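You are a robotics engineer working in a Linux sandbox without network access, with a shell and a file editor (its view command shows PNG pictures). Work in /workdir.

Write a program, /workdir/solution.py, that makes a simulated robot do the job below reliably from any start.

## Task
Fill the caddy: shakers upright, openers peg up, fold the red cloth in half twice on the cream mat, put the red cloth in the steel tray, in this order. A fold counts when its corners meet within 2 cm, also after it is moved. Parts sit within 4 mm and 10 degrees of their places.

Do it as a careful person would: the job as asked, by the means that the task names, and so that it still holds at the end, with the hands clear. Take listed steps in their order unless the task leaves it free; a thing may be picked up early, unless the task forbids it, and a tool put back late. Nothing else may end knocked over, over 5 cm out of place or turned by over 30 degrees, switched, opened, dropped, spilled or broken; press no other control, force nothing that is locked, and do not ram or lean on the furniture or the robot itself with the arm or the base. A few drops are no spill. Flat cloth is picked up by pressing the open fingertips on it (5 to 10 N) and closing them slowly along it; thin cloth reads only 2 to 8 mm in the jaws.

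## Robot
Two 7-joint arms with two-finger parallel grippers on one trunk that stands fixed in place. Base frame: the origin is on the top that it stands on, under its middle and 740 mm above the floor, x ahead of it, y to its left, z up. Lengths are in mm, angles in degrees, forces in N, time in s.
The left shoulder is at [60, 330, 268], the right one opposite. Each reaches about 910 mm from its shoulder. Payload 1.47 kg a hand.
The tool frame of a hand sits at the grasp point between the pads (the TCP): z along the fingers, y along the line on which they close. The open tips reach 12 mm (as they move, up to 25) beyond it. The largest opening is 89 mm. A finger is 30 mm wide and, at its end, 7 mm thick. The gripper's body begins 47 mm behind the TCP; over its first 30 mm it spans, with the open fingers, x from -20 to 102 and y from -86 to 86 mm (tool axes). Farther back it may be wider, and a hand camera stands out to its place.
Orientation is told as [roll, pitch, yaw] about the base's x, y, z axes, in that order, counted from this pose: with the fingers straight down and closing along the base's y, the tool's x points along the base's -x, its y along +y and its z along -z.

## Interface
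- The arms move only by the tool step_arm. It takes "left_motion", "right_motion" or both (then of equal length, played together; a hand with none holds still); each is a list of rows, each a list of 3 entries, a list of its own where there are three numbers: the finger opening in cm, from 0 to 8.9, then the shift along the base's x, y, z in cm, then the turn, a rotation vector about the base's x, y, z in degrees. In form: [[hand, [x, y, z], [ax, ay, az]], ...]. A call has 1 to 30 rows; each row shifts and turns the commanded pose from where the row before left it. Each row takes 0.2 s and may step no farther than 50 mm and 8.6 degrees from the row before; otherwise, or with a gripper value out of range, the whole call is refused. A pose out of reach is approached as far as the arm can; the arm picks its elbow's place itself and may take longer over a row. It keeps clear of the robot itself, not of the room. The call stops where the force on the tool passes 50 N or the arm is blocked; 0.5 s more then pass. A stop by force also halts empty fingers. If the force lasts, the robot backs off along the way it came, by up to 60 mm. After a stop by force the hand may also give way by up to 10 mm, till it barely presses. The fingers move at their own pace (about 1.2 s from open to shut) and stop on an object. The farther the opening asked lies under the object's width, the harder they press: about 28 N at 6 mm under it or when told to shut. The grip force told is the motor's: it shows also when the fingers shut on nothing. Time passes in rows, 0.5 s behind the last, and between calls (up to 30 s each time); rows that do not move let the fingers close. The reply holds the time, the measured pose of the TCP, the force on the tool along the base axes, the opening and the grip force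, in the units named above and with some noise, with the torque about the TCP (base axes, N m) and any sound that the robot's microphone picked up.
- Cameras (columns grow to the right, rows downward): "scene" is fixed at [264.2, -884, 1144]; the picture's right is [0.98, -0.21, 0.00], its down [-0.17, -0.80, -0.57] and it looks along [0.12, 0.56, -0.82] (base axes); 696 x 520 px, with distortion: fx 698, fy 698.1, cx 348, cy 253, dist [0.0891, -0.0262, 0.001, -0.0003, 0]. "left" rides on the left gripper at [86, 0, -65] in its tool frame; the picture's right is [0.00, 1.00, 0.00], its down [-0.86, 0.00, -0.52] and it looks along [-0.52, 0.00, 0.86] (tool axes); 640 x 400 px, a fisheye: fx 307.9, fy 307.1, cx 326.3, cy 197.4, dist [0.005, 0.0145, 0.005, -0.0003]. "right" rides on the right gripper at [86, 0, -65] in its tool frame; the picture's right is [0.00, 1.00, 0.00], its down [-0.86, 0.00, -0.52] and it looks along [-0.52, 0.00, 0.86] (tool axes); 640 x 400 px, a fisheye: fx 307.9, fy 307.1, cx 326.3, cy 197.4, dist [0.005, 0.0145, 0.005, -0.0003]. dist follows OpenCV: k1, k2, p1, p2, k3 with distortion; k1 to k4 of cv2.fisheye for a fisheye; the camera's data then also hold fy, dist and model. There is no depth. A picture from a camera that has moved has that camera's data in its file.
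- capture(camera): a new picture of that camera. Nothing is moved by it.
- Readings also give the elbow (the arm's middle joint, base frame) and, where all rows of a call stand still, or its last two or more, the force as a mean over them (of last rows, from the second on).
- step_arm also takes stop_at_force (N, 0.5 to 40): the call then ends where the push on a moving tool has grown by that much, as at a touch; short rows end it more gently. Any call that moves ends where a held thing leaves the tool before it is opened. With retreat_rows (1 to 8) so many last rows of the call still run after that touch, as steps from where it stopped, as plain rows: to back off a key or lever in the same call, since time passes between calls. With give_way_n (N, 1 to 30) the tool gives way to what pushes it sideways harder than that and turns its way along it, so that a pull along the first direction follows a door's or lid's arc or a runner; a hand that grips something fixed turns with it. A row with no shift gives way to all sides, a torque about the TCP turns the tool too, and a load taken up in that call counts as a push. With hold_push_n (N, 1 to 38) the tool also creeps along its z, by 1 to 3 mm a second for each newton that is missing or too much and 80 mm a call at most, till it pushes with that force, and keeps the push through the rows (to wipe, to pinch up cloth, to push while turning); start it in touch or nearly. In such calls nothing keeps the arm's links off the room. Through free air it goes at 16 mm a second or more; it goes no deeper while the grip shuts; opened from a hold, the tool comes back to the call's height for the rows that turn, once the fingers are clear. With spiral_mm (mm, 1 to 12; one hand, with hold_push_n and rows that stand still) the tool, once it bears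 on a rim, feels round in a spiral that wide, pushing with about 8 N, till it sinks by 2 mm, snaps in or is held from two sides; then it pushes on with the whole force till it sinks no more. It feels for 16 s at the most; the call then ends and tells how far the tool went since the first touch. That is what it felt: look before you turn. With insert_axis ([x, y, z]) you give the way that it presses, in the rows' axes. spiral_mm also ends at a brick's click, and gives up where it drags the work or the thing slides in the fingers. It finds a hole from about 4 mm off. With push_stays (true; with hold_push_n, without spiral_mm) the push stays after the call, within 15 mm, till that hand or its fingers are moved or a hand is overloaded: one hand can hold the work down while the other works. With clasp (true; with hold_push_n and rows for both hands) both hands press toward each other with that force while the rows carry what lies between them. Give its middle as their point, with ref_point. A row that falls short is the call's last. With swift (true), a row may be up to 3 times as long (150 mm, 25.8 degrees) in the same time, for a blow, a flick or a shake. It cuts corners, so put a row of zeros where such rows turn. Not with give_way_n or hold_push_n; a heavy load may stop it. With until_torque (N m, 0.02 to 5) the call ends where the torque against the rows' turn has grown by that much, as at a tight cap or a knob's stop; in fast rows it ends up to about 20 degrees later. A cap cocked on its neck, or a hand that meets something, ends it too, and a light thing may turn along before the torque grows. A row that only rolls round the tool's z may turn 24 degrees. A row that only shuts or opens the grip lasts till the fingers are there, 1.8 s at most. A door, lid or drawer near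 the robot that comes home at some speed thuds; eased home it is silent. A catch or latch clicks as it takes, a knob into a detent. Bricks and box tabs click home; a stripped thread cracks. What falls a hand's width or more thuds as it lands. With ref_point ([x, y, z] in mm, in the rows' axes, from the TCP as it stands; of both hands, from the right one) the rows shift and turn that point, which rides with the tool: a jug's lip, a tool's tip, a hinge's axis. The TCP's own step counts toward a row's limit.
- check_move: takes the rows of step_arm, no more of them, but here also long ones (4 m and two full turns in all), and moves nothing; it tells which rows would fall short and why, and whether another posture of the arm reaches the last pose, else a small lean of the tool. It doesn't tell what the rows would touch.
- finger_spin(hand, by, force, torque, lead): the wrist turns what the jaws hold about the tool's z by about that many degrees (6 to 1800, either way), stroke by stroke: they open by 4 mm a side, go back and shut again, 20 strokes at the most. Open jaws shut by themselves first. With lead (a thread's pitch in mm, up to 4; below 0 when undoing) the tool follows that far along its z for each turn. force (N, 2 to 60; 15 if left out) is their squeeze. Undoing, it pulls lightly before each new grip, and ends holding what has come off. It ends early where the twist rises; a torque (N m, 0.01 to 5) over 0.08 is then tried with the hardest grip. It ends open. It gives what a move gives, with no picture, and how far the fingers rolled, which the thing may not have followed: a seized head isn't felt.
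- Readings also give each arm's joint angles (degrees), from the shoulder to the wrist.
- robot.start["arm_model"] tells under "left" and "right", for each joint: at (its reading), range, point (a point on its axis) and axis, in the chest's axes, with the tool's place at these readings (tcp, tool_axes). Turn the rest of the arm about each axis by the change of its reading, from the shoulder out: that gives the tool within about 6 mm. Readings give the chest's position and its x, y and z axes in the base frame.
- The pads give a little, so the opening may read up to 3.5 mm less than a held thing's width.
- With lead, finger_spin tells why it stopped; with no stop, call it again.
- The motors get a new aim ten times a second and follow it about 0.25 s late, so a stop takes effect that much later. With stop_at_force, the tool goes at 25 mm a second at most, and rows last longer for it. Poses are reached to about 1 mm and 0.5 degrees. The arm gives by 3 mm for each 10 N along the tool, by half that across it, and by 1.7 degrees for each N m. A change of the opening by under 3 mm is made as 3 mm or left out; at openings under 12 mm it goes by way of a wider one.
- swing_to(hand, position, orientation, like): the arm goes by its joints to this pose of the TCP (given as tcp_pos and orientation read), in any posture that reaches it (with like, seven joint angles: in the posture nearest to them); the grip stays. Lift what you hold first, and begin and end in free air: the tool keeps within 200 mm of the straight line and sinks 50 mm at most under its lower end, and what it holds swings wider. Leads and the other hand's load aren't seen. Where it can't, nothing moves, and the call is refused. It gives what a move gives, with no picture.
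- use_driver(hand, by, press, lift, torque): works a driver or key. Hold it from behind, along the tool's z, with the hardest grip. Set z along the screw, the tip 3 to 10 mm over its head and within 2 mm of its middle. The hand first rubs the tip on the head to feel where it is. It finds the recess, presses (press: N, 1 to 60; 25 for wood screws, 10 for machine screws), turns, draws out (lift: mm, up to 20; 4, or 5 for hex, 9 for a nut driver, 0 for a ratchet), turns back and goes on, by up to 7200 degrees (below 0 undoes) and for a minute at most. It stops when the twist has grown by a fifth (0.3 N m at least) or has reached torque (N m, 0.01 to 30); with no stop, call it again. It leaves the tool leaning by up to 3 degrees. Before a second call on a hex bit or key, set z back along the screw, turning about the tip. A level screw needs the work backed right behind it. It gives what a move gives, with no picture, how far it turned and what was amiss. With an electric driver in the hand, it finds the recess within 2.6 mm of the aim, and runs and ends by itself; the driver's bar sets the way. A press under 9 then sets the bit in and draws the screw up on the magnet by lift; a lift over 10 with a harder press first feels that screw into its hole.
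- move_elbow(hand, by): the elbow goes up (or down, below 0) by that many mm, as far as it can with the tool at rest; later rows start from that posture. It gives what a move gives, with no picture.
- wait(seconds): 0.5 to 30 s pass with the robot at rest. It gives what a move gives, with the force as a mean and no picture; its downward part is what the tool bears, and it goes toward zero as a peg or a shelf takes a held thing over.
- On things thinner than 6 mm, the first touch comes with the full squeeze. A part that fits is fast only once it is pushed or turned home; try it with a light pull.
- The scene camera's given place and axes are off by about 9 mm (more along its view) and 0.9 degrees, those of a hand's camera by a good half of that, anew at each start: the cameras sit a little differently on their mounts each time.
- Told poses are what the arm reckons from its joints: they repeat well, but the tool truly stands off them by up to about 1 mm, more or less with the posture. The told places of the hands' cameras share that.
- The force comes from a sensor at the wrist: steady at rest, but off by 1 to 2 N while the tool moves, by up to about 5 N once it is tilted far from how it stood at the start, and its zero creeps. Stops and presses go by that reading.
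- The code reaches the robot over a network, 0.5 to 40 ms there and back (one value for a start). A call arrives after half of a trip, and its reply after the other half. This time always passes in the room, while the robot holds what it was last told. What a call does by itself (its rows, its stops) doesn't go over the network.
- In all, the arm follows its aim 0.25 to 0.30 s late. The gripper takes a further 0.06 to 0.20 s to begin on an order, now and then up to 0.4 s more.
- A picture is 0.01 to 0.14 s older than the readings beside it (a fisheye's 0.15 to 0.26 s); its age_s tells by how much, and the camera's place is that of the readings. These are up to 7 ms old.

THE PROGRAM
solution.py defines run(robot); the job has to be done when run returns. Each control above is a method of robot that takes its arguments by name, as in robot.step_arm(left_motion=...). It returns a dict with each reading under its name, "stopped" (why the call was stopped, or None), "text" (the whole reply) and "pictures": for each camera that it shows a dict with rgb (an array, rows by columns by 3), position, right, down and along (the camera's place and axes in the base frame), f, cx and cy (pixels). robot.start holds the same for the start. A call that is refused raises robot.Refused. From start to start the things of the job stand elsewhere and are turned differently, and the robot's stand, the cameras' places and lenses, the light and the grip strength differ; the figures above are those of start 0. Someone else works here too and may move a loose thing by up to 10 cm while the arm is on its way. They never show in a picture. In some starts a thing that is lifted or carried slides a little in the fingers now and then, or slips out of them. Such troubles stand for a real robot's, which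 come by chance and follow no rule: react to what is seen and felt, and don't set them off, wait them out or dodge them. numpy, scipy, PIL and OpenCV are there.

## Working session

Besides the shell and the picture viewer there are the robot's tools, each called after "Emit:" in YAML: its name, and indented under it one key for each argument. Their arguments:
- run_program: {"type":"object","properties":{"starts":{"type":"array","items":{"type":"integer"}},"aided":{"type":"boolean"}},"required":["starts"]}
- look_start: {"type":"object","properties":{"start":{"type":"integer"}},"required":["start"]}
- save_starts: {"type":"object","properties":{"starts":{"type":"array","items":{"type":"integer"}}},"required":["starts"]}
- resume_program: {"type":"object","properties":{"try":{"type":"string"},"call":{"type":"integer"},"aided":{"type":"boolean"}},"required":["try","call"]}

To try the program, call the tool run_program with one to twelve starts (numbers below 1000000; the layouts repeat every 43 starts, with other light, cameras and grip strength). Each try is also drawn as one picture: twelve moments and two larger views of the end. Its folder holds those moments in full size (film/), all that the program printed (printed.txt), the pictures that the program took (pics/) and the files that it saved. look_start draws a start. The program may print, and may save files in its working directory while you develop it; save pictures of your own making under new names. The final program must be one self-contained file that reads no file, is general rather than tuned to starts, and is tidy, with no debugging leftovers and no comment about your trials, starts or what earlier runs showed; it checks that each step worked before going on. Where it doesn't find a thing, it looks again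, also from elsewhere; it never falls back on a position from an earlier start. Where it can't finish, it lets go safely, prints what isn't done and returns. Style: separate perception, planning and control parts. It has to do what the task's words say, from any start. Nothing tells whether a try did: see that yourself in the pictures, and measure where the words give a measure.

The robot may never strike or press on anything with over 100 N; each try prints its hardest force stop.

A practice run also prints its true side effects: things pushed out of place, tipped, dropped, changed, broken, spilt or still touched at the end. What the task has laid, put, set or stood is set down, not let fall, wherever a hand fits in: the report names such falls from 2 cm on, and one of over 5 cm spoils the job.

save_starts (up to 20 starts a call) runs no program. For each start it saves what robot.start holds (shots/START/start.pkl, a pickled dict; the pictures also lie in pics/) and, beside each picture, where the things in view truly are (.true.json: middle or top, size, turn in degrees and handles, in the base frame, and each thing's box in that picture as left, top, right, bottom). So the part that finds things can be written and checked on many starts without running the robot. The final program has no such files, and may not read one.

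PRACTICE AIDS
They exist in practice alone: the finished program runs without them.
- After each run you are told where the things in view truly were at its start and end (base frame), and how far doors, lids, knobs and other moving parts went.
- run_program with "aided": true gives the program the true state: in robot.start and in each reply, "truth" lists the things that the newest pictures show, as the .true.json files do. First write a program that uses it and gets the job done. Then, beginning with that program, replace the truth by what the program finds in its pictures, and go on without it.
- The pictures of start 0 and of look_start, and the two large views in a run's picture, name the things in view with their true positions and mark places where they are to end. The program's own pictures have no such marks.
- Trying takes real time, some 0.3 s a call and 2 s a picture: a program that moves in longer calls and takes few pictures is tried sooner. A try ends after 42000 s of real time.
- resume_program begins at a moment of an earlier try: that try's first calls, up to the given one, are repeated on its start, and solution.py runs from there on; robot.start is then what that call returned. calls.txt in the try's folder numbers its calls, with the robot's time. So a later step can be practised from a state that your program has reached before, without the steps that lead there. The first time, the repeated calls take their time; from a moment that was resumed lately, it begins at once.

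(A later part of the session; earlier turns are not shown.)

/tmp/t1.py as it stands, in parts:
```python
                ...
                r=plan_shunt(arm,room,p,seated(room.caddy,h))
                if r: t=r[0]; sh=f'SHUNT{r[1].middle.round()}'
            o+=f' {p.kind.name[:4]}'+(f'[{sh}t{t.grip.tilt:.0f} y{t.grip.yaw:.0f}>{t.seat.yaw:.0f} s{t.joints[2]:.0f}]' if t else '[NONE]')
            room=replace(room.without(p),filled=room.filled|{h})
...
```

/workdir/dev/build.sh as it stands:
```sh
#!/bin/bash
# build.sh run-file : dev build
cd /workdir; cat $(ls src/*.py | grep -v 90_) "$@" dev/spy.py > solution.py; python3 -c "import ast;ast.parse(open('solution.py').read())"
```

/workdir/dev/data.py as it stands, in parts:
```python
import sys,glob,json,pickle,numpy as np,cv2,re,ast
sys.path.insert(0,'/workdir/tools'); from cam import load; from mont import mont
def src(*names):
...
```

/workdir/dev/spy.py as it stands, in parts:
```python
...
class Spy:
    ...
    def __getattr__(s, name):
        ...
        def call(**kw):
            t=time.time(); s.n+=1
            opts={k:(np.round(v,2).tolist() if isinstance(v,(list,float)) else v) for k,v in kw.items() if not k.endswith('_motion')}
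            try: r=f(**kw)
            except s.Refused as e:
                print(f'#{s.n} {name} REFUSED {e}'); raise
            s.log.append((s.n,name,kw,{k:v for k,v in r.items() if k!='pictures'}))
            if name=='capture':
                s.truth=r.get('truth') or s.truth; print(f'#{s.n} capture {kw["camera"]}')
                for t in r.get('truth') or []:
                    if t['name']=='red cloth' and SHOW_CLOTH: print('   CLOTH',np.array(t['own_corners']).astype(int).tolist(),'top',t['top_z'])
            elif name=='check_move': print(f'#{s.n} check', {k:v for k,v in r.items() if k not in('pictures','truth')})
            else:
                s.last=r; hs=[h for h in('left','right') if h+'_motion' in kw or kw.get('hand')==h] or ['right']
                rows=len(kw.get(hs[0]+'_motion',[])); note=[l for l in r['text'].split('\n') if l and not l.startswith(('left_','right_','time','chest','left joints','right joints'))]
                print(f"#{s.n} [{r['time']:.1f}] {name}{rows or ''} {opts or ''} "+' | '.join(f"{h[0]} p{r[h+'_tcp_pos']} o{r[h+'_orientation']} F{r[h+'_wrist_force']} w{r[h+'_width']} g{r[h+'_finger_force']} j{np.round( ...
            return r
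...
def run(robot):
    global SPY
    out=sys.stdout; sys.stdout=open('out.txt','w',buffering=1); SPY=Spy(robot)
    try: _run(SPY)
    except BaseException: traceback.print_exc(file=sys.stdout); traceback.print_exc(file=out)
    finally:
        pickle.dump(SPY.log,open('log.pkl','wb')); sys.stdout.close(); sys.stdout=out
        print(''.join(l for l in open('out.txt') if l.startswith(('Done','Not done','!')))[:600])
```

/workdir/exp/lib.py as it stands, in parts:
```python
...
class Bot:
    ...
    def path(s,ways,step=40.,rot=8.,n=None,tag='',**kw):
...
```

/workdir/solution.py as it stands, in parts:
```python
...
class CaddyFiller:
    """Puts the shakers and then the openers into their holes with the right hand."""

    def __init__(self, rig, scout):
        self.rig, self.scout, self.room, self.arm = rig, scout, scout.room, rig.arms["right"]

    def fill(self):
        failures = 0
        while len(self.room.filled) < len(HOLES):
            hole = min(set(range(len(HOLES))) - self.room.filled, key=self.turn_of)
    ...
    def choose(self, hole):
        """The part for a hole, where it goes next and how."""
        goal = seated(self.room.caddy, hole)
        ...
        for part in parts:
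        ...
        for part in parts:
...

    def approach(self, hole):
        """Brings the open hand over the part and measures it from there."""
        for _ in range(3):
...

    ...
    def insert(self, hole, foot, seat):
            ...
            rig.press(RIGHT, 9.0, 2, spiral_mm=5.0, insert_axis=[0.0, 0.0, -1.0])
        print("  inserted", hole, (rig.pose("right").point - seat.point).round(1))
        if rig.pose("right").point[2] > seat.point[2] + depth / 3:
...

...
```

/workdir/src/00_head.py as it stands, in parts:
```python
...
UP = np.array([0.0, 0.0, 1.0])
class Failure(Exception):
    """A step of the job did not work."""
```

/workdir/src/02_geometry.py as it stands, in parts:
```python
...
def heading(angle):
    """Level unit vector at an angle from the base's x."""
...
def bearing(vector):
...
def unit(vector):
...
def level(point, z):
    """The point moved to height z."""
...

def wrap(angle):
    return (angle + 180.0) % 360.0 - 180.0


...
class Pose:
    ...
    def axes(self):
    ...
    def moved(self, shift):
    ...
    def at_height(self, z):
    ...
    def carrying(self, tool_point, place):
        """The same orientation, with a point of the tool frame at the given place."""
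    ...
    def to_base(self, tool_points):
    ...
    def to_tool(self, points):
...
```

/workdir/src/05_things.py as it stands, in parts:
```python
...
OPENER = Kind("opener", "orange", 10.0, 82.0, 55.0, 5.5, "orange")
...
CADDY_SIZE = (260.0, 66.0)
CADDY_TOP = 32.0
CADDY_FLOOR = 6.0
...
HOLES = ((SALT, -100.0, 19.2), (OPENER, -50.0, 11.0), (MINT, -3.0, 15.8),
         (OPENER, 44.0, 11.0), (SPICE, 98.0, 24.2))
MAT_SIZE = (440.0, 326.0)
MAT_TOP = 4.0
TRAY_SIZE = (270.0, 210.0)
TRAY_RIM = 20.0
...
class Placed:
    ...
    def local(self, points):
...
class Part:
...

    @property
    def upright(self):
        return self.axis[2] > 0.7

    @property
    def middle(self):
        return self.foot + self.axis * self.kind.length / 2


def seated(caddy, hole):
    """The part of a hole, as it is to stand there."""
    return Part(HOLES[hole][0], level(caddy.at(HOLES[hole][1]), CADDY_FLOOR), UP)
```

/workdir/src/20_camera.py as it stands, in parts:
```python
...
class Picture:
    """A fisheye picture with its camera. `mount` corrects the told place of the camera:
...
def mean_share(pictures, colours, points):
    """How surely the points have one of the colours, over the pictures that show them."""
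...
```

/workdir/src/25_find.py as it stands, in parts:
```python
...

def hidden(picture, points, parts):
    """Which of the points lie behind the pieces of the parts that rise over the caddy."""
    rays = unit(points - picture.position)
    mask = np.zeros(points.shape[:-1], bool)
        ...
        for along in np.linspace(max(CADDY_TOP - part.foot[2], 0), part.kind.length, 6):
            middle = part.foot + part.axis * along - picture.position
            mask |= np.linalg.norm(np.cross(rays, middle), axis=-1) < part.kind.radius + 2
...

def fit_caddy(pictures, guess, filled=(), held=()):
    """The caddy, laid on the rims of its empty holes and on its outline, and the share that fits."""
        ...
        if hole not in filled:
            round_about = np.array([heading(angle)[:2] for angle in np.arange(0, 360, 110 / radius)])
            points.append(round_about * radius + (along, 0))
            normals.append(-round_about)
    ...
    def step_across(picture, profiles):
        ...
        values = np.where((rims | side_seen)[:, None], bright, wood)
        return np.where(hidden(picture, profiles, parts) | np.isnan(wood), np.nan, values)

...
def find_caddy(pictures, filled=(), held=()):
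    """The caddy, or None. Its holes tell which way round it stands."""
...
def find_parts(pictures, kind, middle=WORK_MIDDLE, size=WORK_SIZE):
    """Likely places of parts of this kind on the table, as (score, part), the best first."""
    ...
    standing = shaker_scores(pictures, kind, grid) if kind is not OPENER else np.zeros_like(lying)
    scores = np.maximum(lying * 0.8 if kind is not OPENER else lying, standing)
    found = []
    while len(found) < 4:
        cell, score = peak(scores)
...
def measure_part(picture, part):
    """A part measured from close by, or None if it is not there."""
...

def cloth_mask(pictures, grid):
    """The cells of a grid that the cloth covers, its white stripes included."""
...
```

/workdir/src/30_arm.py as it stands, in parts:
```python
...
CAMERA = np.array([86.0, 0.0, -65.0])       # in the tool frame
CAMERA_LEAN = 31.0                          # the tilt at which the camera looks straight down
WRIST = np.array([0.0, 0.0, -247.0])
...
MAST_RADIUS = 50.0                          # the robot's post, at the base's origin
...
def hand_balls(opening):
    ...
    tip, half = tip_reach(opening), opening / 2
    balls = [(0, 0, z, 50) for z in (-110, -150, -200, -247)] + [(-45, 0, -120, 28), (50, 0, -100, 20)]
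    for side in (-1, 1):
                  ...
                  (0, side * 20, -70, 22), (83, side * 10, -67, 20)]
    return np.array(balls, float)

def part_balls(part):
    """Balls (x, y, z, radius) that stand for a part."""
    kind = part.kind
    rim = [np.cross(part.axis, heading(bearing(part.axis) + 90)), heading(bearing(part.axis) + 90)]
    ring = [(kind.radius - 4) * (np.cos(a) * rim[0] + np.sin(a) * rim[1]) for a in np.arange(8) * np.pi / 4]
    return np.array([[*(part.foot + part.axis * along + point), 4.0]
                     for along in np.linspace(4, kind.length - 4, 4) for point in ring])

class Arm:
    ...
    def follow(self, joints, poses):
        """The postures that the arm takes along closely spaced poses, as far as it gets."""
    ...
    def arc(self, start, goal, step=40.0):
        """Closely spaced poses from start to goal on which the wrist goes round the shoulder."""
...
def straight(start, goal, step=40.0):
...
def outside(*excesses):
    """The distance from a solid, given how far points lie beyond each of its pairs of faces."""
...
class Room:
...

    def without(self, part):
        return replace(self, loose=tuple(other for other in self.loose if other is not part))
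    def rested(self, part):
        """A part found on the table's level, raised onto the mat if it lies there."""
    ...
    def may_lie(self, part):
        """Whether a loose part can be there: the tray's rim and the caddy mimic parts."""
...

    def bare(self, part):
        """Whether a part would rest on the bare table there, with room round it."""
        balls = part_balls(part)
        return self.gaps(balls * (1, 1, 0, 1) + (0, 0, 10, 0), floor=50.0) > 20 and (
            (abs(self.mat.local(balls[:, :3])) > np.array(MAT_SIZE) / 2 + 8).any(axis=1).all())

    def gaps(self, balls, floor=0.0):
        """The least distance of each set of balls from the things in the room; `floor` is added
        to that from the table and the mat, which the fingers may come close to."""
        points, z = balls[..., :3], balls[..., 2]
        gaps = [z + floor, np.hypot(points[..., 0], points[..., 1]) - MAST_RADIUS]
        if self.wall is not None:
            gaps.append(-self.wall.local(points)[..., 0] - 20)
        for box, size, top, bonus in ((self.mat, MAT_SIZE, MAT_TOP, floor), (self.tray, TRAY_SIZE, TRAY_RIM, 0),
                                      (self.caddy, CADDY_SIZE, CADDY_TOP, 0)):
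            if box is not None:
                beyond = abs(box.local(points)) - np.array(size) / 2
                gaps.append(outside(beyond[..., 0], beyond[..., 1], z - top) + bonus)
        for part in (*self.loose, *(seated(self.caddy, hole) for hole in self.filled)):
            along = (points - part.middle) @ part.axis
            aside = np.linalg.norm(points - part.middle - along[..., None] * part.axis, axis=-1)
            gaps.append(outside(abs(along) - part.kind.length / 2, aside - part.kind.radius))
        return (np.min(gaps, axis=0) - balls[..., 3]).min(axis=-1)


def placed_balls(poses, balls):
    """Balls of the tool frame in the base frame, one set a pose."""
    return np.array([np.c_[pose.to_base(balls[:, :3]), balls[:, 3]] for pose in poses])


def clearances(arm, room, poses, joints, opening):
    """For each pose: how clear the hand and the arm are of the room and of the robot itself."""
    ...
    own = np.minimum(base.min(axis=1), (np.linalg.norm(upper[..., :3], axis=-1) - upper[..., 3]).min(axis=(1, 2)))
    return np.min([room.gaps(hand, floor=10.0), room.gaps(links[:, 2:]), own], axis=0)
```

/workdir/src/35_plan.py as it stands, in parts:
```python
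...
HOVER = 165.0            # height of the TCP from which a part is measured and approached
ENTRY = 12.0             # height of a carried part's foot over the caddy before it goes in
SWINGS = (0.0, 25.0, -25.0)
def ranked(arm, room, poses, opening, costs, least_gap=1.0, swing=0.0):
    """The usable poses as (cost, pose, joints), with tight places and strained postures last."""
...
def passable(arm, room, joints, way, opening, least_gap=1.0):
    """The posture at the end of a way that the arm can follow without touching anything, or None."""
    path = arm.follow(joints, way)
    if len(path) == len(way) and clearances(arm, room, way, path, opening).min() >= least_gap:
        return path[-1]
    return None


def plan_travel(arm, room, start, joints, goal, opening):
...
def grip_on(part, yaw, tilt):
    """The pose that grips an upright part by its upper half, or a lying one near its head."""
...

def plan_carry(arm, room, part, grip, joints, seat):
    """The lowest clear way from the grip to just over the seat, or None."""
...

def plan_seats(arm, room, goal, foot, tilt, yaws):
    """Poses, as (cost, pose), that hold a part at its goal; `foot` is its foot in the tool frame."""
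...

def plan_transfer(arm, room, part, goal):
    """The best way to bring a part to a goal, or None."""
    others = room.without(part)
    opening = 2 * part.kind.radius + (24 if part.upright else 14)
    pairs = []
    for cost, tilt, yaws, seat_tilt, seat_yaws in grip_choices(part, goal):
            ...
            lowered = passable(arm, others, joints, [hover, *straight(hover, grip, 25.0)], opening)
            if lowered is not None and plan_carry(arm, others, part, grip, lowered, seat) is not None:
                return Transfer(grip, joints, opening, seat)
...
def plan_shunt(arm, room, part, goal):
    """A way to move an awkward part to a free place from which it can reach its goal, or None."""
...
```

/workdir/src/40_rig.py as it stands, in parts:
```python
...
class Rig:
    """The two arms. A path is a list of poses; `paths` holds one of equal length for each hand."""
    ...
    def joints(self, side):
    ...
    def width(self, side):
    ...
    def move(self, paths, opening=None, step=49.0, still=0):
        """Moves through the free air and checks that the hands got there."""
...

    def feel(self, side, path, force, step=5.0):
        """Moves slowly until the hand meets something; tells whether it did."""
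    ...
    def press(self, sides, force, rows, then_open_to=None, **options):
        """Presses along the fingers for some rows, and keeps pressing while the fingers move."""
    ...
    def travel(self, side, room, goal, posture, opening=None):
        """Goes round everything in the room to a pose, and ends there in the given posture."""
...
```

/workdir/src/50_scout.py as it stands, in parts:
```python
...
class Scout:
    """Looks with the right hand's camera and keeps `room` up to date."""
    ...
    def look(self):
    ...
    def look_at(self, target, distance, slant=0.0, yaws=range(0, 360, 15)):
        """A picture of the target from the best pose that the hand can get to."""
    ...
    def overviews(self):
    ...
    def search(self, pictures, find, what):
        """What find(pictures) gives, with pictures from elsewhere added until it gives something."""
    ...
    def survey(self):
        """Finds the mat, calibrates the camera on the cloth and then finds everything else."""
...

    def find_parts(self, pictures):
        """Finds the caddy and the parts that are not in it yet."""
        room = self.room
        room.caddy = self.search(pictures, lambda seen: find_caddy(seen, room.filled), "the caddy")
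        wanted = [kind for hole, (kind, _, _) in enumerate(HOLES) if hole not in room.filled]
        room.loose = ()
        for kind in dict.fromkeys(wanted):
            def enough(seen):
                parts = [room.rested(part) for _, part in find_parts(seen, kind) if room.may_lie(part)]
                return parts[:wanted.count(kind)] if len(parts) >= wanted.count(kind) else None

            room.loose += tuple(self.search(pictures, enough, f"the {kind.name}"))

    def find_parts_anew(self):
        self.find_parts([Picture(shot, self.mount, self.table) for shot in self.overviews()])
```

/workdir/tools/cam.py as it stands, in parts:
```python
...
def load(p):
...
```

View /workdir/view/m2.png

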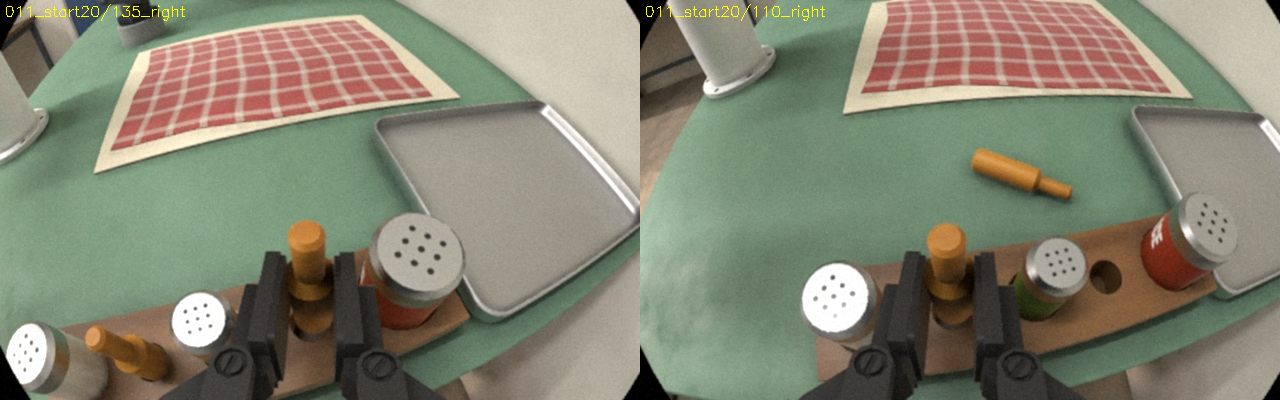

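```bash
cd /workdir; python3 - <<'E'
def sub(f,*pairs):
    s=open(f).read()
    for a,b in pairs:
        if isinstance(a,tuple): a=s[s.index(a[0]):s.index(a[1])] if a[1] else s[s.index(a[0]):]
        assert a in s,a
        s=s.replace(a,b)
    open(f,'w').write(s)
open('tools/ed.py','w').write('''def sub(f,*pairs):
    f='/workdir/src/'+f if not f.startswith('/') else f
    s=open(f).read()
    for a,b in pairs:
        if isinstance(a,tuple):
            i=s.index(a[0]); a=s[i:s.index(a[1],i+1)] if a[1] else s[i:]
        assert a in s,a
        s=s.replace(a,b)
    open(f,'w').write(s)
''')
sub('src/05_things.py',('''        return self.foot + self.axis * self.kind.length / 2
''','''        return self.foot + self.axis * self.kind.length / 2

    def held_in(self, pose):
        """The part in the tool frame, centred by the jaws."""
        return Part(self.kind, pose.to_tool(self.foot) * (1, 0, 1), unit(self.axis @ pose.axes * (1, 0, 1)))

    def carried_by(self, pose):
        """A part of the tool frame in the base frame."""
        return Part(self.kind, pose.to_base(self.foot), pose.axes @ self.axis)
'''))
sub('src/02_geometry.py',('''def wrap(angle):''','''def ring(middle, radius, count):
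    return middle + radius * np.array([heading(360 * k / count) for k in range(count)])


def wrap(angle):'''))
sub('src/25_find.py',
 ('def hidden(picture, points, parts):','def hidden(eye, points, parts):'),
 ('''rise over the caddy."""
    rays = unit(points - picture.position)''','''rise over the caddy, seen from `eye`."""
    rays = unit(points - eye)'''),
 ('part.axis * along - picture.position','part.axis * along - eye'),
 ('hidden(picture, profiles, parts)','hidden(picture.position, profiles, parts)'),
 ('''            round_about = np.array([heading(angle)[:2] for angle in np.arange(0, 360, 110 / radius)])
''','''            round_about = ring(np.zeros(3), 1.0, int(20 + 2 * radius))[:, :2]
'''),
 ('''    scores = np.maximum(lying * 0.8 if kind is not OPENER else lying, standing)
''','''    scores = np.maximum(lying * 0.8 if kind is not OPENER else lying, standing)
    scores[ndimage.uniform_filter(mean_share(pictures, ["table", "cloth"], grid.points), 55) < 0.15] = 0
'''),
 ('def cloth_mask(pictures, grid):','''def filled_holes(picture, caddy):
    """The holes in which a picture from above shows their parts."""
    filled = set()
    for hole in range(len(HOLES)):
        part = seated(caddy, hole)
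        top = ring(part.foot + UP * part.kind.length, 0.65 * part.kind.head_radius, 16)
        if mean_share([picture], [part.kind.head_colour], top).mean() > 0.5:
            filled.add(hole)
    return frozenset(filled)


def cloth_mask(pictures, grid):'''))
sub('src/30_arm.py',
 (('    balls = [(0, 0, z, 50)','    return np.array(balls, float)'),'''    balls = [(0, 0, z, 48) for z in (-150, -200, -247)] + [(58, 0, -105, 14)]
    for side in (-1, 1):
        balls += [(x, side * (half + 4), tip - back, 4) for x in (-11, 0, 11) for back in (4, 14, 24)]
        balls += [(x, side * (half + 8), tip - back, 9) for x in (-7, 7) for back in (35, 48)]
        balls += [(x, side * (half + 21), tip - 66, 13) for x in (-5, 5)]
        balls += [(0, side * (half + 24), -66, 20), (0, side * 20, -68, 27), (0, side * 20, -110, 34),
                  (-45, side * 10, -98, 24), (86, side * 10, -74, 22)]
'''),
 ('''    rim = [np.cross(part.axis, heading(bearing(part.axis) + 90)), heading(bearing(part.axis) + 90)]
    ring = [(kind.radius - 4) * (np.cos(a) * rim[0] + np.sin(a) * rim[1]) for a in np.arange(8) * np.pi / 4]
''','''    aside = heading(bearing(part.axis) + 90)
    rim = ring(np.zeros(3), kind.radius - 4, 8) @ np.array([aside, np.cross(part.axis, aside), part.axis])
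'''),('for point in ring])','for point in rim])'),
 (('    def bare(self','def placed_balls'),'''    def bare(self, part):
        """Whether a part would rest on the bare table there, with room round it."""
        balls = part_balls(part)
        off_mat = (abs(self.mat.local(balls[:, :3])) > np.array(MAT_SIZE) / 2 + 8).any(axis=1).all()
        return off_mat and self.gaps(balls * (1, 1, 0, 1) + (0, 0, 10, 0), steep=10.0) > 20

    def gaps(self, balls, steep=1.0):
        """The least distance of each set of balls from the things in the room. Heights over the
        table, the mat and the caddy count `steep` times, for the fingers may come close to these."""
        points, radii = balls[..., :3], balls[..., 3]

        def over(top):
            return (points[..., 2] - radii - top) * steep + radii

        gaps = [over(0.0), np.hypot(points[..., 0], points[..., 1]) - MAST_RADIUS]
        if self.wall is not None:
            gaps.append(-self.wall.local(points)[..., 0] - 20)
        for box, size, height in ((self.mat, MAT_SIZE, over(MAT_TOP)), (self.caddy, CADDY_SIZE, over(CADDY_TOP)),
                                  (self.tray, TRAY_SIZE, points[..., 2] - TRAY_RIM)):
            if box is not None:
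                beyond = abs(box.local(points)) - np.array(size) / 2
                gaps.append(outside(beyond[..., 0], beyond[..., 1], height))
        for part in (*self.loose, *self.seated):
            along = (points - part.middle) @ part.axis
            aside = np.linalg.norm(points - part.middle - along[..., None] * part.axis, axis=-1)
            gaps.append(outside(abs(along) - part.kind.length / 2, aside - part.kind.radius))
        return (np.min(gaps, axis=0) - radii).min(axis=-1)


'''),
 ('''    def without(self''','''    @property
    def seated(self):
        return [seated(self.caddy, hole) for hole in self.filled]

    def without(self'''),
 ('room.gaps(hand, floor=10.0)','room.gaps(hand, steep=6.0)'),
 ('CAMERA_LEAN = 31.0 ','CAMERA_AXES = np.array([[0.0, 1, 0], [-0.86, 0, -0.52], [-0.52, 0, 0.86]]).T   # right, down, along\nCAMERA_LEAN = 31.0 '))
sub('src/35_plan.py',
 (('def plan_carry(','def plan_seats('),'''def plan_carry(arm, room, load, start, joints, goal):
    """The lowest clear way on which the hand brings its load to a pose, and the posture there; or None."""
    for rise in (0, 20, 45, 75, 110):
        ends = [pose.at_height(max(start.point[2], goal.point[2]) + rise) for pose in (start, goal)]
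        across = arm.arc(*ends)
        if room.gaps(placed_balls([ends[0], *across], part_balls(load))).min() >= ENTRY - 3:
            way = straight(start, ends[0], 25.0) + across + straight(ends[1], goal, 25.0)
            posture = passable(arm, room, joints, way, 2 * load.kind.radius)
            if posture is not None:
                return way, posture
    return None


def entry_of(seat):
    return seat.moved(UP * (CADDY_TOP - CADDY_FLOOR + ENTRY))


def plan_sighting(arm, room, load, start, joints, seat):
    """The way to a pose from which the camera sees the load's hole past the load, and from which
    the hand gets to the seat; or None."""
    rim = ring(level(seat.to_base(load.foot), CADDY_TOP), load.kind.radius + 5, 8)
    choices = []
    for shift in itertools.product(np.arange(-120.0, 121.0, 20.0), repeat=2):
        pose = seat.moved([*shift, load.kind.length + ENTRY + 6])
        eye = pose.to_base(CAMERA)
        right, down, along = ((rim - eye) @ pose.axes @ CAMERA_AXES).T
        if (abs(right) < 0.8 * along).all() and (abs(down / along + 0.24) < 0.36).all() and not hidden(
                eye, rim, [load.carried_by(pose), *room.seated]).any():
            choices.append((np.linalg.norm((rim.mean(axis=0) - eye)[:2]) + np.hypot(*shift) / 4, pose))
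    for _, pose in sorted(choices, key=lambda choice: choice[0])[:6]:
        there = plan_carry(arm, room, load, start, joints, pose)
        if there is not None and plan_lowering(arm, room, load, pose, there[1], seat) is not None:
            return there[0]
    return None


def plan_lowering(arm, room, load, start, joints, seat):
    """The way to just over a seat to which the hand can then go straight down, or None."""
    way, posture = plan_carry(arm, room, load, start, joints, entry_of(seat)) or (None, None)
    if way is None or passable(arm, room, posture, straight(way[-1], seat), 2 * load.kind.radius) is None:
        return None
    return way


'''),
 ('''def plan_transfer(arm, room, part, goal):
    """The best way to bring a part to a goal, or None."""
    others = room.without(part)
''','''def plan_transfer(arm, room, part, goal):
    """The best way to bring a part to a goal in the caddy or on the table, or None."""
    others = room.without(part)
    plan_way = plan_sighting if goal.in_caddy else plan_lowering
'''),
 ('plan_carry(arm, others, part, grip, lowered, seat) is not None','plan_way(arm, others, part.held_in(grip), grip, lowered, seat) is not None'))
sub('src/05_things.py',('''    @property
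    def middle(self):
        return self.foot''','''    @property
    def in_caddy(self):
        return self.upright and self.foot[2] > (MAT_TOP + CADDY_FLOOR) / 2

    @property
    def middle(self):
        return self.foot'''))
sub('src/50_scout.py',
 (('    def find_parts(self, pictures):',None),'''    def find_parts(self, pictures):
        """Finds the caddy and the parts that are not in it yet."""
        room = self.room
        room.caddy = self.search(pictures, lambda seen: find_caddy(seen, room.filled), "the caddy")
        wanted = [kind for hole, (kind, _, _) in enumerate(HOLES) if hole not in room.filled]
        loose = []
        for kind in dict.fromkeys(wanted):
            def enough(seen):
                parts = [room.rested(part) for _, part in find_parts(seen, kind) if room.may_lie(part)]
                return parts[:wanted.count(kind)] if len(parts) >= wanted.count(kind) else None

            loose += self.search(pictures, enough, f"the {kind.name}")
        room.loose = tuple(loose)

    def check_caddy(self):
        """Looks into the caddy and notes which of its holes are filled."""
        room = self.room
        picture = self.look_at(room.caddy.middle, 270.0, yaws=room.caddy.angle + np.arange(0, 360, 30))
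        caddy, share = fit_caddy([picture], room.caddy, room.filled)
        room.caddy = caddy if share > 0.5 else find_caddy([picture], room.filled) or room.caddy
        room.filled = filled_holes(picture, room.caddy)
        print("  check", round(share, 2), sorted(room.filled))
        return picture

    def find_parts_anew(self):
        pictures = [Picture(shot, self.mount, self.table) for shot in self.overviews()]
        self.room.caddy = self.search(pictures, lambda seen: find_caddy(seen, self.room.filled), "the caddy")
        self.find_parts([*pictures, self.check_caddy()])
'''))
E
cat > src/60_caddy.py <<'E'


# ---------------------------------------------------------------- control: filling the caddy

RIGHT = ("right",)
DEPTH = CADDY_TOP - CADDY_FLOOR


class CaddyFiller:
    """Puts the shakers and then the openers into their holes with the right hand."""

    def __init__(self, rig, scout):
        self.rig, self.scout, self.room, self.arm = rig, scout, scout.room, rig.arms["right"]
        self.load = None        # the held part, in the tool frame

    def fill(self):
        for attempt in range(10):
            try:
                if attempt:
                    self.rig.rise("right", HOVER)
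                    self.scout.find_parts_anew()
                while len(self.room.filled) < len(HOLES):
                    self.move_part(min(set(range(len(HOLES))) - self.room.filled, key=self.turn_of))
                self.scout.check_caddy()
                if len(self.room.filled) == len(HOLES):
                    return
                print("! A part is not in its hole: looking for it.")
            except Failure as failure:
                print(f"! Looking again, because {failure}.")
        raise Failure("not every part got into its hole")

    def turn_of(self, hole):
        goal = seated(self.room.caddy, hole)
        return goal.kind is OPENER, np.linalg.norm(goal.foot - self.arm.shoulder)

    def move_part(self, hole):
        part, goal, transfer = self.approach(hole)
        self.take(part, transfer.grip)
        try:
            if goal.in_caddy:
                self.insert(hole, transfer.seat)
                self.room.filled |= {hole}
            else:
                self.set_down(transfer.seat.carrying(self.load.foot, goal.foot))
                self.room.loose += (goal,)
        except Failure:
            if self.holds():
                self.put_back(transfer.grip)
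            raise
        finally:
            self.release()

    def choose(self, hole):
        """The part for a hole, where it goes next and how."""
        goal = seated(self.room.caddy, hole)
        parts = [part for part in self.room.loose if part.kind is goal.kind]
        for part in parts:
            if (transfer := plan_transfer(self.arm, self.room, part, goal)) is not None:
                return part, goal, transfer
        for part in parts:
            if (shunt := plan_shunt(self.arm, self.room, part, goal)) is not None:
                return part, *shunt
        raise Failure(f"the hand cannot get at the {goal.kind.name}")

    def approach(self, hole):
        """Brings the open hand over the part and measures it from there."""
        for _ in range(3):
            part, goal, transfer = self.choose(hole)
            self.rig.travel("right", self.room, transfer.grip.at_height(HOVER), transfer.joints, transfer.opening)
            seen = self.measure(part)
            print("  seen", part.kind.name, part.foot.round(1), seen and (seen.foot.round(1), round(float(bearing(seen.axis) - bearing(part.axis)), 1)))
            if seen is None:
                break
            self.room.loose = (*self.room.without(part).loose, seen)
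            turn = wrap(bearing(seen.axis) - bearing(part.axis))
            if np.linalg.norm(seen.middle - part.middle) < 8 and abs(turn) < 12:
                grip = grip_on(seen, transfer.grip.yaw + turn, transfer.grip.tilt)
                return seen, goal, replace(transfer, grip=grip)
        raise Failure(f"the {HOLES[hole][0].name} is not where it was")

    def measure(self, part):
        """Measures a part from here and, if a glare spoils that, from beside here."""
        hover = self.rig.pose("right")
        asides = [hover.moved(heading(hover.yaw + turn) * 60) for turn in (0, 90, -90, 180)]
        seen = measure_part(self.scout.look(), part)
        for pose in [pose for pose in asides if passable(self.arm, self.room, self.rig.joints("right"), straight(
                hover, pose), self.rig.opening["right"], 10.0) is not None][:2]:
            if seen is None:
                self.rig.move({"right": [pose]}, still=1)
                seen = measure_part(self.scout.look(), part)
        return seen

    def holds(self):
        return self.load is not None and -4.5 < self.rig.width("right") - 2 * self.load.kind.radius < 2.5

    def take(self, part, grip):
        rig = self.rig
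        rig.move({"right": [grip.at_height(HOVER), grip.moved(UP * (45 if part.upright else 25))]})
        if rig.feel("right", [grip, grip], 9.0):
            raise Failure(f"the fingers met something on the way to the {part.kind.name}")
        rig.grip(RIGHT, 2 * part.kind.radius - 8)
        self.load = part.held_in(rig.pose("right"))
        if not self.holds():
            self.release()
            raise Failure(f"the {part.kind.name} is not between the fingers")
        self.room.loose = self.room.without(part).loose

    def carry(self, plan_way, seat):
        way = plan_way(self.arm, self.room, self.load, self.rig.pose("right"), self.rig.joints("right"), seat)
        if way is None:
            raise Failure(f"there is no clear way for the {self.load.kind.name}")
        self.rig.move({"right": way}, still=2)
        if not self.holds():
            raise Failure(f"the {self.load.kind.name} slipped out of the fingers")

    def sight(self, hole, seat):
        """Carries the part to where its hole is in view, and tells the seat as measured from there."""
        room = self.room
        for _ in range(3):
            seat = seat.carrying(self.load.foot, seated(room.caddy, hole).foot)
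            self.carry(plan_sighting, seat)
            pictures, held = [self.scout.look()], [self.load.carried_by(self.rig.pose("right"))]
            caddy, share = fit_caddy(pictures, room.caddy, room.filled, held)
            print("  caddy", caddy.middle.round(1), round(caddy.angle, 1), "share", round(share, 2), "shift", (seated(caddy, hole).foot - seated(room.caddy, hole).foot).round(1))
            if share > 0.55:
                room.caddy = caddy
                return seat.carrying(self.load.foot, seated(caddy, hole).foot)
            if (caddy := find_caddy(pictures, room.filled, held)) is None:
                break
            seat, room.caddy = replace(seat, yaw=seat.yaw + wrap(caddy.angle - room.caddy.angle)), caddy
        raise Failure("the caddy is not where it was")

    def insert(self, hole, seat):
        """Lowers the held part to the floor of its hole, feeling for the hole if it meets the rim."""
        rig = self.rig
        seat = self.sight(hole, seat)
        self.carry(plan_lowering, seat)
        heights = [*np.arange(DEPTH + 8, DEPTH - 4, -2.5), *np.arange(DEPTH - 7, 3, -4.0), *np.arange(3, -6, -2.0)]
        rig.feel("right", [seat.moved(UP * height) for height in heights], 4.0)
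        if self.holds() and rig.pose("right").point[2] > seat.point[2] + DEPTH / 2:
            print("! rim", hole, (rig.pose("right").point - seat.point).round(1))
            rig.press(RIGHT, 8.0, 2, spiral_mm=4.0, insert_axis=[0.0, 0.0, -1.0])
        print("  inserted", hole, (rig.pose("right").point - seat.point).round(1))
        if not self.holds() or rig.pose("right").point[2] > seat.point[2] + DEPTH / 2:
            raise Failure(f"the {self.load.kind.name} does not go into its hole")

    def set_down(self, seat):
        self.carry(plan_lowering, seat)
        self.rig.feel("right", [seat.moved(UP * 10), seat.moved(-UP * 3)], 4.0, step=3.0)

    def put_back(self, grip):
        """Sets the held part down where it was, or else right under the hand."""
        try:
            self.set_down(grip)
        except Failure:
            self.rig.feel("right", [self.rig.pose("right").at_height(20.0)], 4.0)

    def release(self):
        """Lets go and draws the fingers back and up."""
        width, self.load = 2 * self.load.kind.radius, None
        pose = self.rig.pose("right").moved(UP * 1.0)
        self.rig.move({"right": [pose]})
        self.rig.grip(RIGHT, max(width, self.rig.width("right")) + 9)
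        self.rig.move({"right": [pose.moved(-pose.axes[:, 2] * 25)]}, step=25.0)
        self.rig.rise("right", HOVER)
E
python3 - <<'E'
import sys; sys.path.insert(0,'/workdir/tools'); from ed import sub
sub('40_rig.py',('''    def feel(self''','''    def rise(self, side, height):
        pose = self.pose(side)
        if pose.point[2] < height - 5:
            self.move({side: [pose.at_height(height)]}, step=35.0)

    def feel(self'''))
sub('/tmp/t1.py',("if r: t=r[0]; sh=f'SHUNT{r[1].middle.round()}'","if r: t=r[1]; sh=f'SHUNT{r[0].middle.round()}'"),("s{t.joints[2]:.0f}]","s{t.joints[2]:.0f} d{wrap(t.seat.yaw-room.caddy.angle)%180:.0f}]"))
E
python3 /tmp/t1.py $(seq 0 42) | sed 's/^\([0-9]*\):.*\(spic\|salt\|mint\)\[[^]]*\] open/\1 open/' | paste - - ; python3 /tmp/t1.py $(seq 0 42) | grep -c -e NONE -e SHUNT
```

```text
0 open[t-25 y183>274 s0 d90] open[t-25 y188>274 s0 d90] 2.1	1 open[t-25 y178>87 s-25 d90] open[t-25 y177>87 s0 d90] 4.6
2 open[t-30 y153>86 s0 d90] open[t-25 y179>266 s0 d90] 2.9	3 open[t-25 y188>273 s0 d90] open[t-25 y173>273 s0 d90] 2.8
4 open[t-25 y224>303 s0 d80] open[t-25 y226>303 s0 d80] 8.5	5 open[t-30 y184>270 s0 d90] open[t-25 y184>270 s0 d90] 2.0
6 open[t-25 y199>267 s0 d90] open[t-25 y176>267 s0 d90] 3.0	7 open[t-25 y222>136 s0 d90] open[t-30 y220>306 s0 d80] 31.3
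8 open[t-25 y155>90 s25 d90] open[t-25 y184>270 s0 d90] 4.1	9 open[t-25 y215>315 s0 d90] open[t-25 y229>305 s0 d80] 8.4
10 open[t-25 y230>141 s0 d90] open[t-30 y226>141 s0 d90] 35.8	11 open[t-30 y186>269 s0 d90] open[t-25 y186>269 s0 d90] 3.6
12 open[t-25 y219>307 s0 d90] open[t-25 y224>307 s0 d90] 3.8	13 open[t-25 y225>315 s0 d90] open[t-25 y216>315 s0 d90] 3.9
14 open[t-25 y182>266 s0 d90] open[t-25 y158>86 s0 d90] 3.6	15 open[t-25 y204>268 s0 d90] open[t-25 y183>268 s0 d90] 3.4
16 open[t-30 y152>95 s0 d90] open[t-25 y181>275 s0 d90] 3.1	17 open[t-25 y158>275 s0 d90] open[t-25 y181>275 s0 d90] 2.8
18 open[t-30 y157>89 s0 d90] open[t-25 y177>269 s0 d90] 2.7	19 open[t-25 y211>315 s0 d90] open[t-25 y231>305 s0 d80] 5.8
20 open[t-25 y229>137 s0 d90] open[SHUNT[ 498. -237.   10.]t0 y192>192 s0 d145] 11.8	21 open[t-25 y182>270 s0 d90] open[t-25 y183>270 s0 d90] 2.5
22 open[t-30 y178>279 s0 d90] open[t-25 y184>279 s0 d90] 3.4	23 open[t-25 y225>315 s25 d80] open[t-25 y228>325 s0 d90] 11.6
24 open[t-25 y238>313 s0 d90] open[t-25 y221>313 s0 d90] 3.2	25 open[t-30 y223>313 s0 d90] open[t-25 y221>303 s0 d80] 9.9
26 open[t-25 y247>319 s0 d90] open[t-25 y225>319 s0 d90] 2.7	27 open[t-25 y236>135 s0 d90] open[t-30 y224>305 s0 d80] 25.3
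28 open[t-30 y228>311 s0 d90] open[t-25 y226>301 s0 d80] 8.2	29 open[t-25 y169>269 s0 d90] open[t-25 y178>269 s0 d90] 2.4
30 open[t-25 y184>91 s0 d90] open[t-25 y179>91 s0 d90] 2.4	31 open[t-25 y186>270 s0 d90] open[NONE] 17.1
32 open[t-30 y170>88 s0 d90] open[t-25 y189>268 s0 d90] 3.5	33 open[t-30 y163>93 s0 d90] open[t-25 y175>273 s0 d90] 3.9
34 open[t-25 y229>318 s25 d80] open[t-25 y225>318 s0 d80] 17.4	35 open[t-25 y181>86 s-25 d90] open[t-25 y182>266 s0 d90] 4.1
36 open[t-25 y217>305 s0 d80] open[t-25 y222>135 s0 d90] 14.6	37 open[t-25 y171>90 s25 d90] open[t-25 y173>90 s0 d90] 3.1
38 open[t-25 y189>270 s0 d90] open[t-25 y181>270 s0 d90] 2.7	39 open[t-25 y179>276 s0 d90] open[t-25 y181>276 s0 d90] 2.5
40 open[t-25 y215>314 s0 d90] open[t-25 y217>314 s0 d90] 2.3	41 open[t-25 y178>266 s0 d90] open[t-25 y181>266 s0 d90] 2.6
42 open[t-25 y168>92 s25 d90] open[t-25 y179>272 s0 d90] 2.5	
2
```

```bash
cd /workdir; python3 - <<'E'
import sys; sys.path.insert(0,'/workdir/tools'); from ed import sub
sub('35_plan.py',(('def plan_sighting(','def plan_lowering('),'''def sightings(arm, room, load, seat):
    """Poses near a seat from which the camera sees the load's hole past the load, the best first."""
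    rim = ring(level(seat.to_base(load.foot), CADDY_TOP), load.kind.radius + 5, 8)
    poses, costs = [], []
    for shift in itertools.product(np.arange(-120.0, 121.0, 20.0), repeat=2):
        pose = seat.moved([*shift, load.kind.length + ENTRY + 6])
        eye = pose.to_base(CAMERA)
        right, down, along = ((rim - eye) @ pose.axes @ CAMERA_AXES).T
        if (abs(right) < 0.8 * along).all() and (abs(down / along + 0.2) < 0.4).all() and not hidden(
                eye, rim, [load.carried_by(pose), *room.seated]).any():
            poses.append(pose)
            costs.append(np.linalg.norm((rim.mean(axis=0) - eye)[:2]) / 20 + np.hypot(*shift) / 80)
    found = [choice for swing in SWINGS if poses
             for choice in ranked(arm, room, poses, 2 * load.kind.radius, costs, swing=swing)[:2]]
    return [pose for _, pose, _ in sorted(found, key=lambda choice: choice[0]) if abs(pose.yaw - seat.yaw) < 1]


def plan_sighting(arm, room, load, start, joints, seat):
    """The way to a sighting from which the hand gets on to the seat, or None."""
    for pose in sightings(arm, room, load, seat)[:3]:
        there = plan_carry(arm, room, load, start, joints, pose)
        if there is not None and plan_lowering(arm, room, load, pose, there[1], seat) is not None:
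            return there[0]
    return None


'''),("(24 if part.upright else 14)","(24 if part.upright else 10)"),
('''            posture = passable(arm, room, joints, way, 2 * load.kind.radius)
            if posture is not None:
                return way, posture
''','''            path = arm.follow(joints, way)
            if len(path) < len(way):
                break
            if clearances(arm, room, way, path, 2 * load.kind.radius).min() >= 1.0:
                return way, path[-1]
'''))
E
python3 /tmp/t1.py $(seq 0 42) > /tmp/o1; grep -e NONE -e SHUNT /tmp/o1; awk '{printf "%s%s ",$1,$NF}' /tmp/o1
```

```text
20: salt[t-12 y180>177 s0 d130] mint[t0 y180>177 s0 d130] spic[t0 y170>177 s0 d130] open[t-25 y229>307 s0 d80] open[SHUNT[ 498. -237.   10.]t0 y192>192 s0 d145] 3.4
31: salt[t-32 y200>180 s0 d0] mint[t-32 y230>180 s0 d0] spic[t0 y190>190 s0 d10] open[t-25 y186>270 s0 d90] open[SHUNT[ 379. -245.   10.]t-20 y359>15 s-25 d15] 3.2
0:2.8 1:2.6 2:2.2 3:3.6 4:4.1 5:3.5 6:4.6 7:3.3 8:4.0 9:3.5 10:6.0 11:2.6 12:2.4 13:2.6 14:2.3 15:2.6 16:2.5 17:2.6 18:2.3 19:2.6 20:3.4 21:2.3 22:2.4 23:6.4 24:2.3 25:2.9 26:2.1 27:3.2 28:4.2 29:2.8 30:2.3 31:3.2 32:2.4 33:2.6 34:3.1 35:3.6 36:3.0 37:4.2 38:2.7 39:2.7 40:2.1 41:2.4 42:2.8 
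```

```bash
cd /workdir; cat > dev/r1.py <<'E'


def run(robot):
    rig = Rig(robot); scout = Scout(rig)
    scout.survey()
    print(scout.room, scout.mount.round(2))
    pickle.dump((scout.mount, scout.table), open('mount.pkl','wb'))
    CaddyFiller(rig, scout).fill()
    print('Done caddy', rig.state['time'])
E
sed -i 's/traceback.print_exc(file=sys.stdout); traceback.print_exc(file=out)/traceback.print_exc(file=sys.stdout); print("!! "+traceback.format_exc().strip().split("\\n")[-1])/; s/\[:600\]/[:500]/' dev/spy.py
sed -i "s/+(f\" STOP {r\['stopped'\]}\" if r\['stopped'\] else '')/+(f\" STOP {r['stopped'][:75]}\" if r['stopped'] else '')/; s/'left joints','right joints'))/'left joints','right joints','stopped'))/" dev/spy.py
dev/build.sh dev/r1.py
```

```text
(no output)
```

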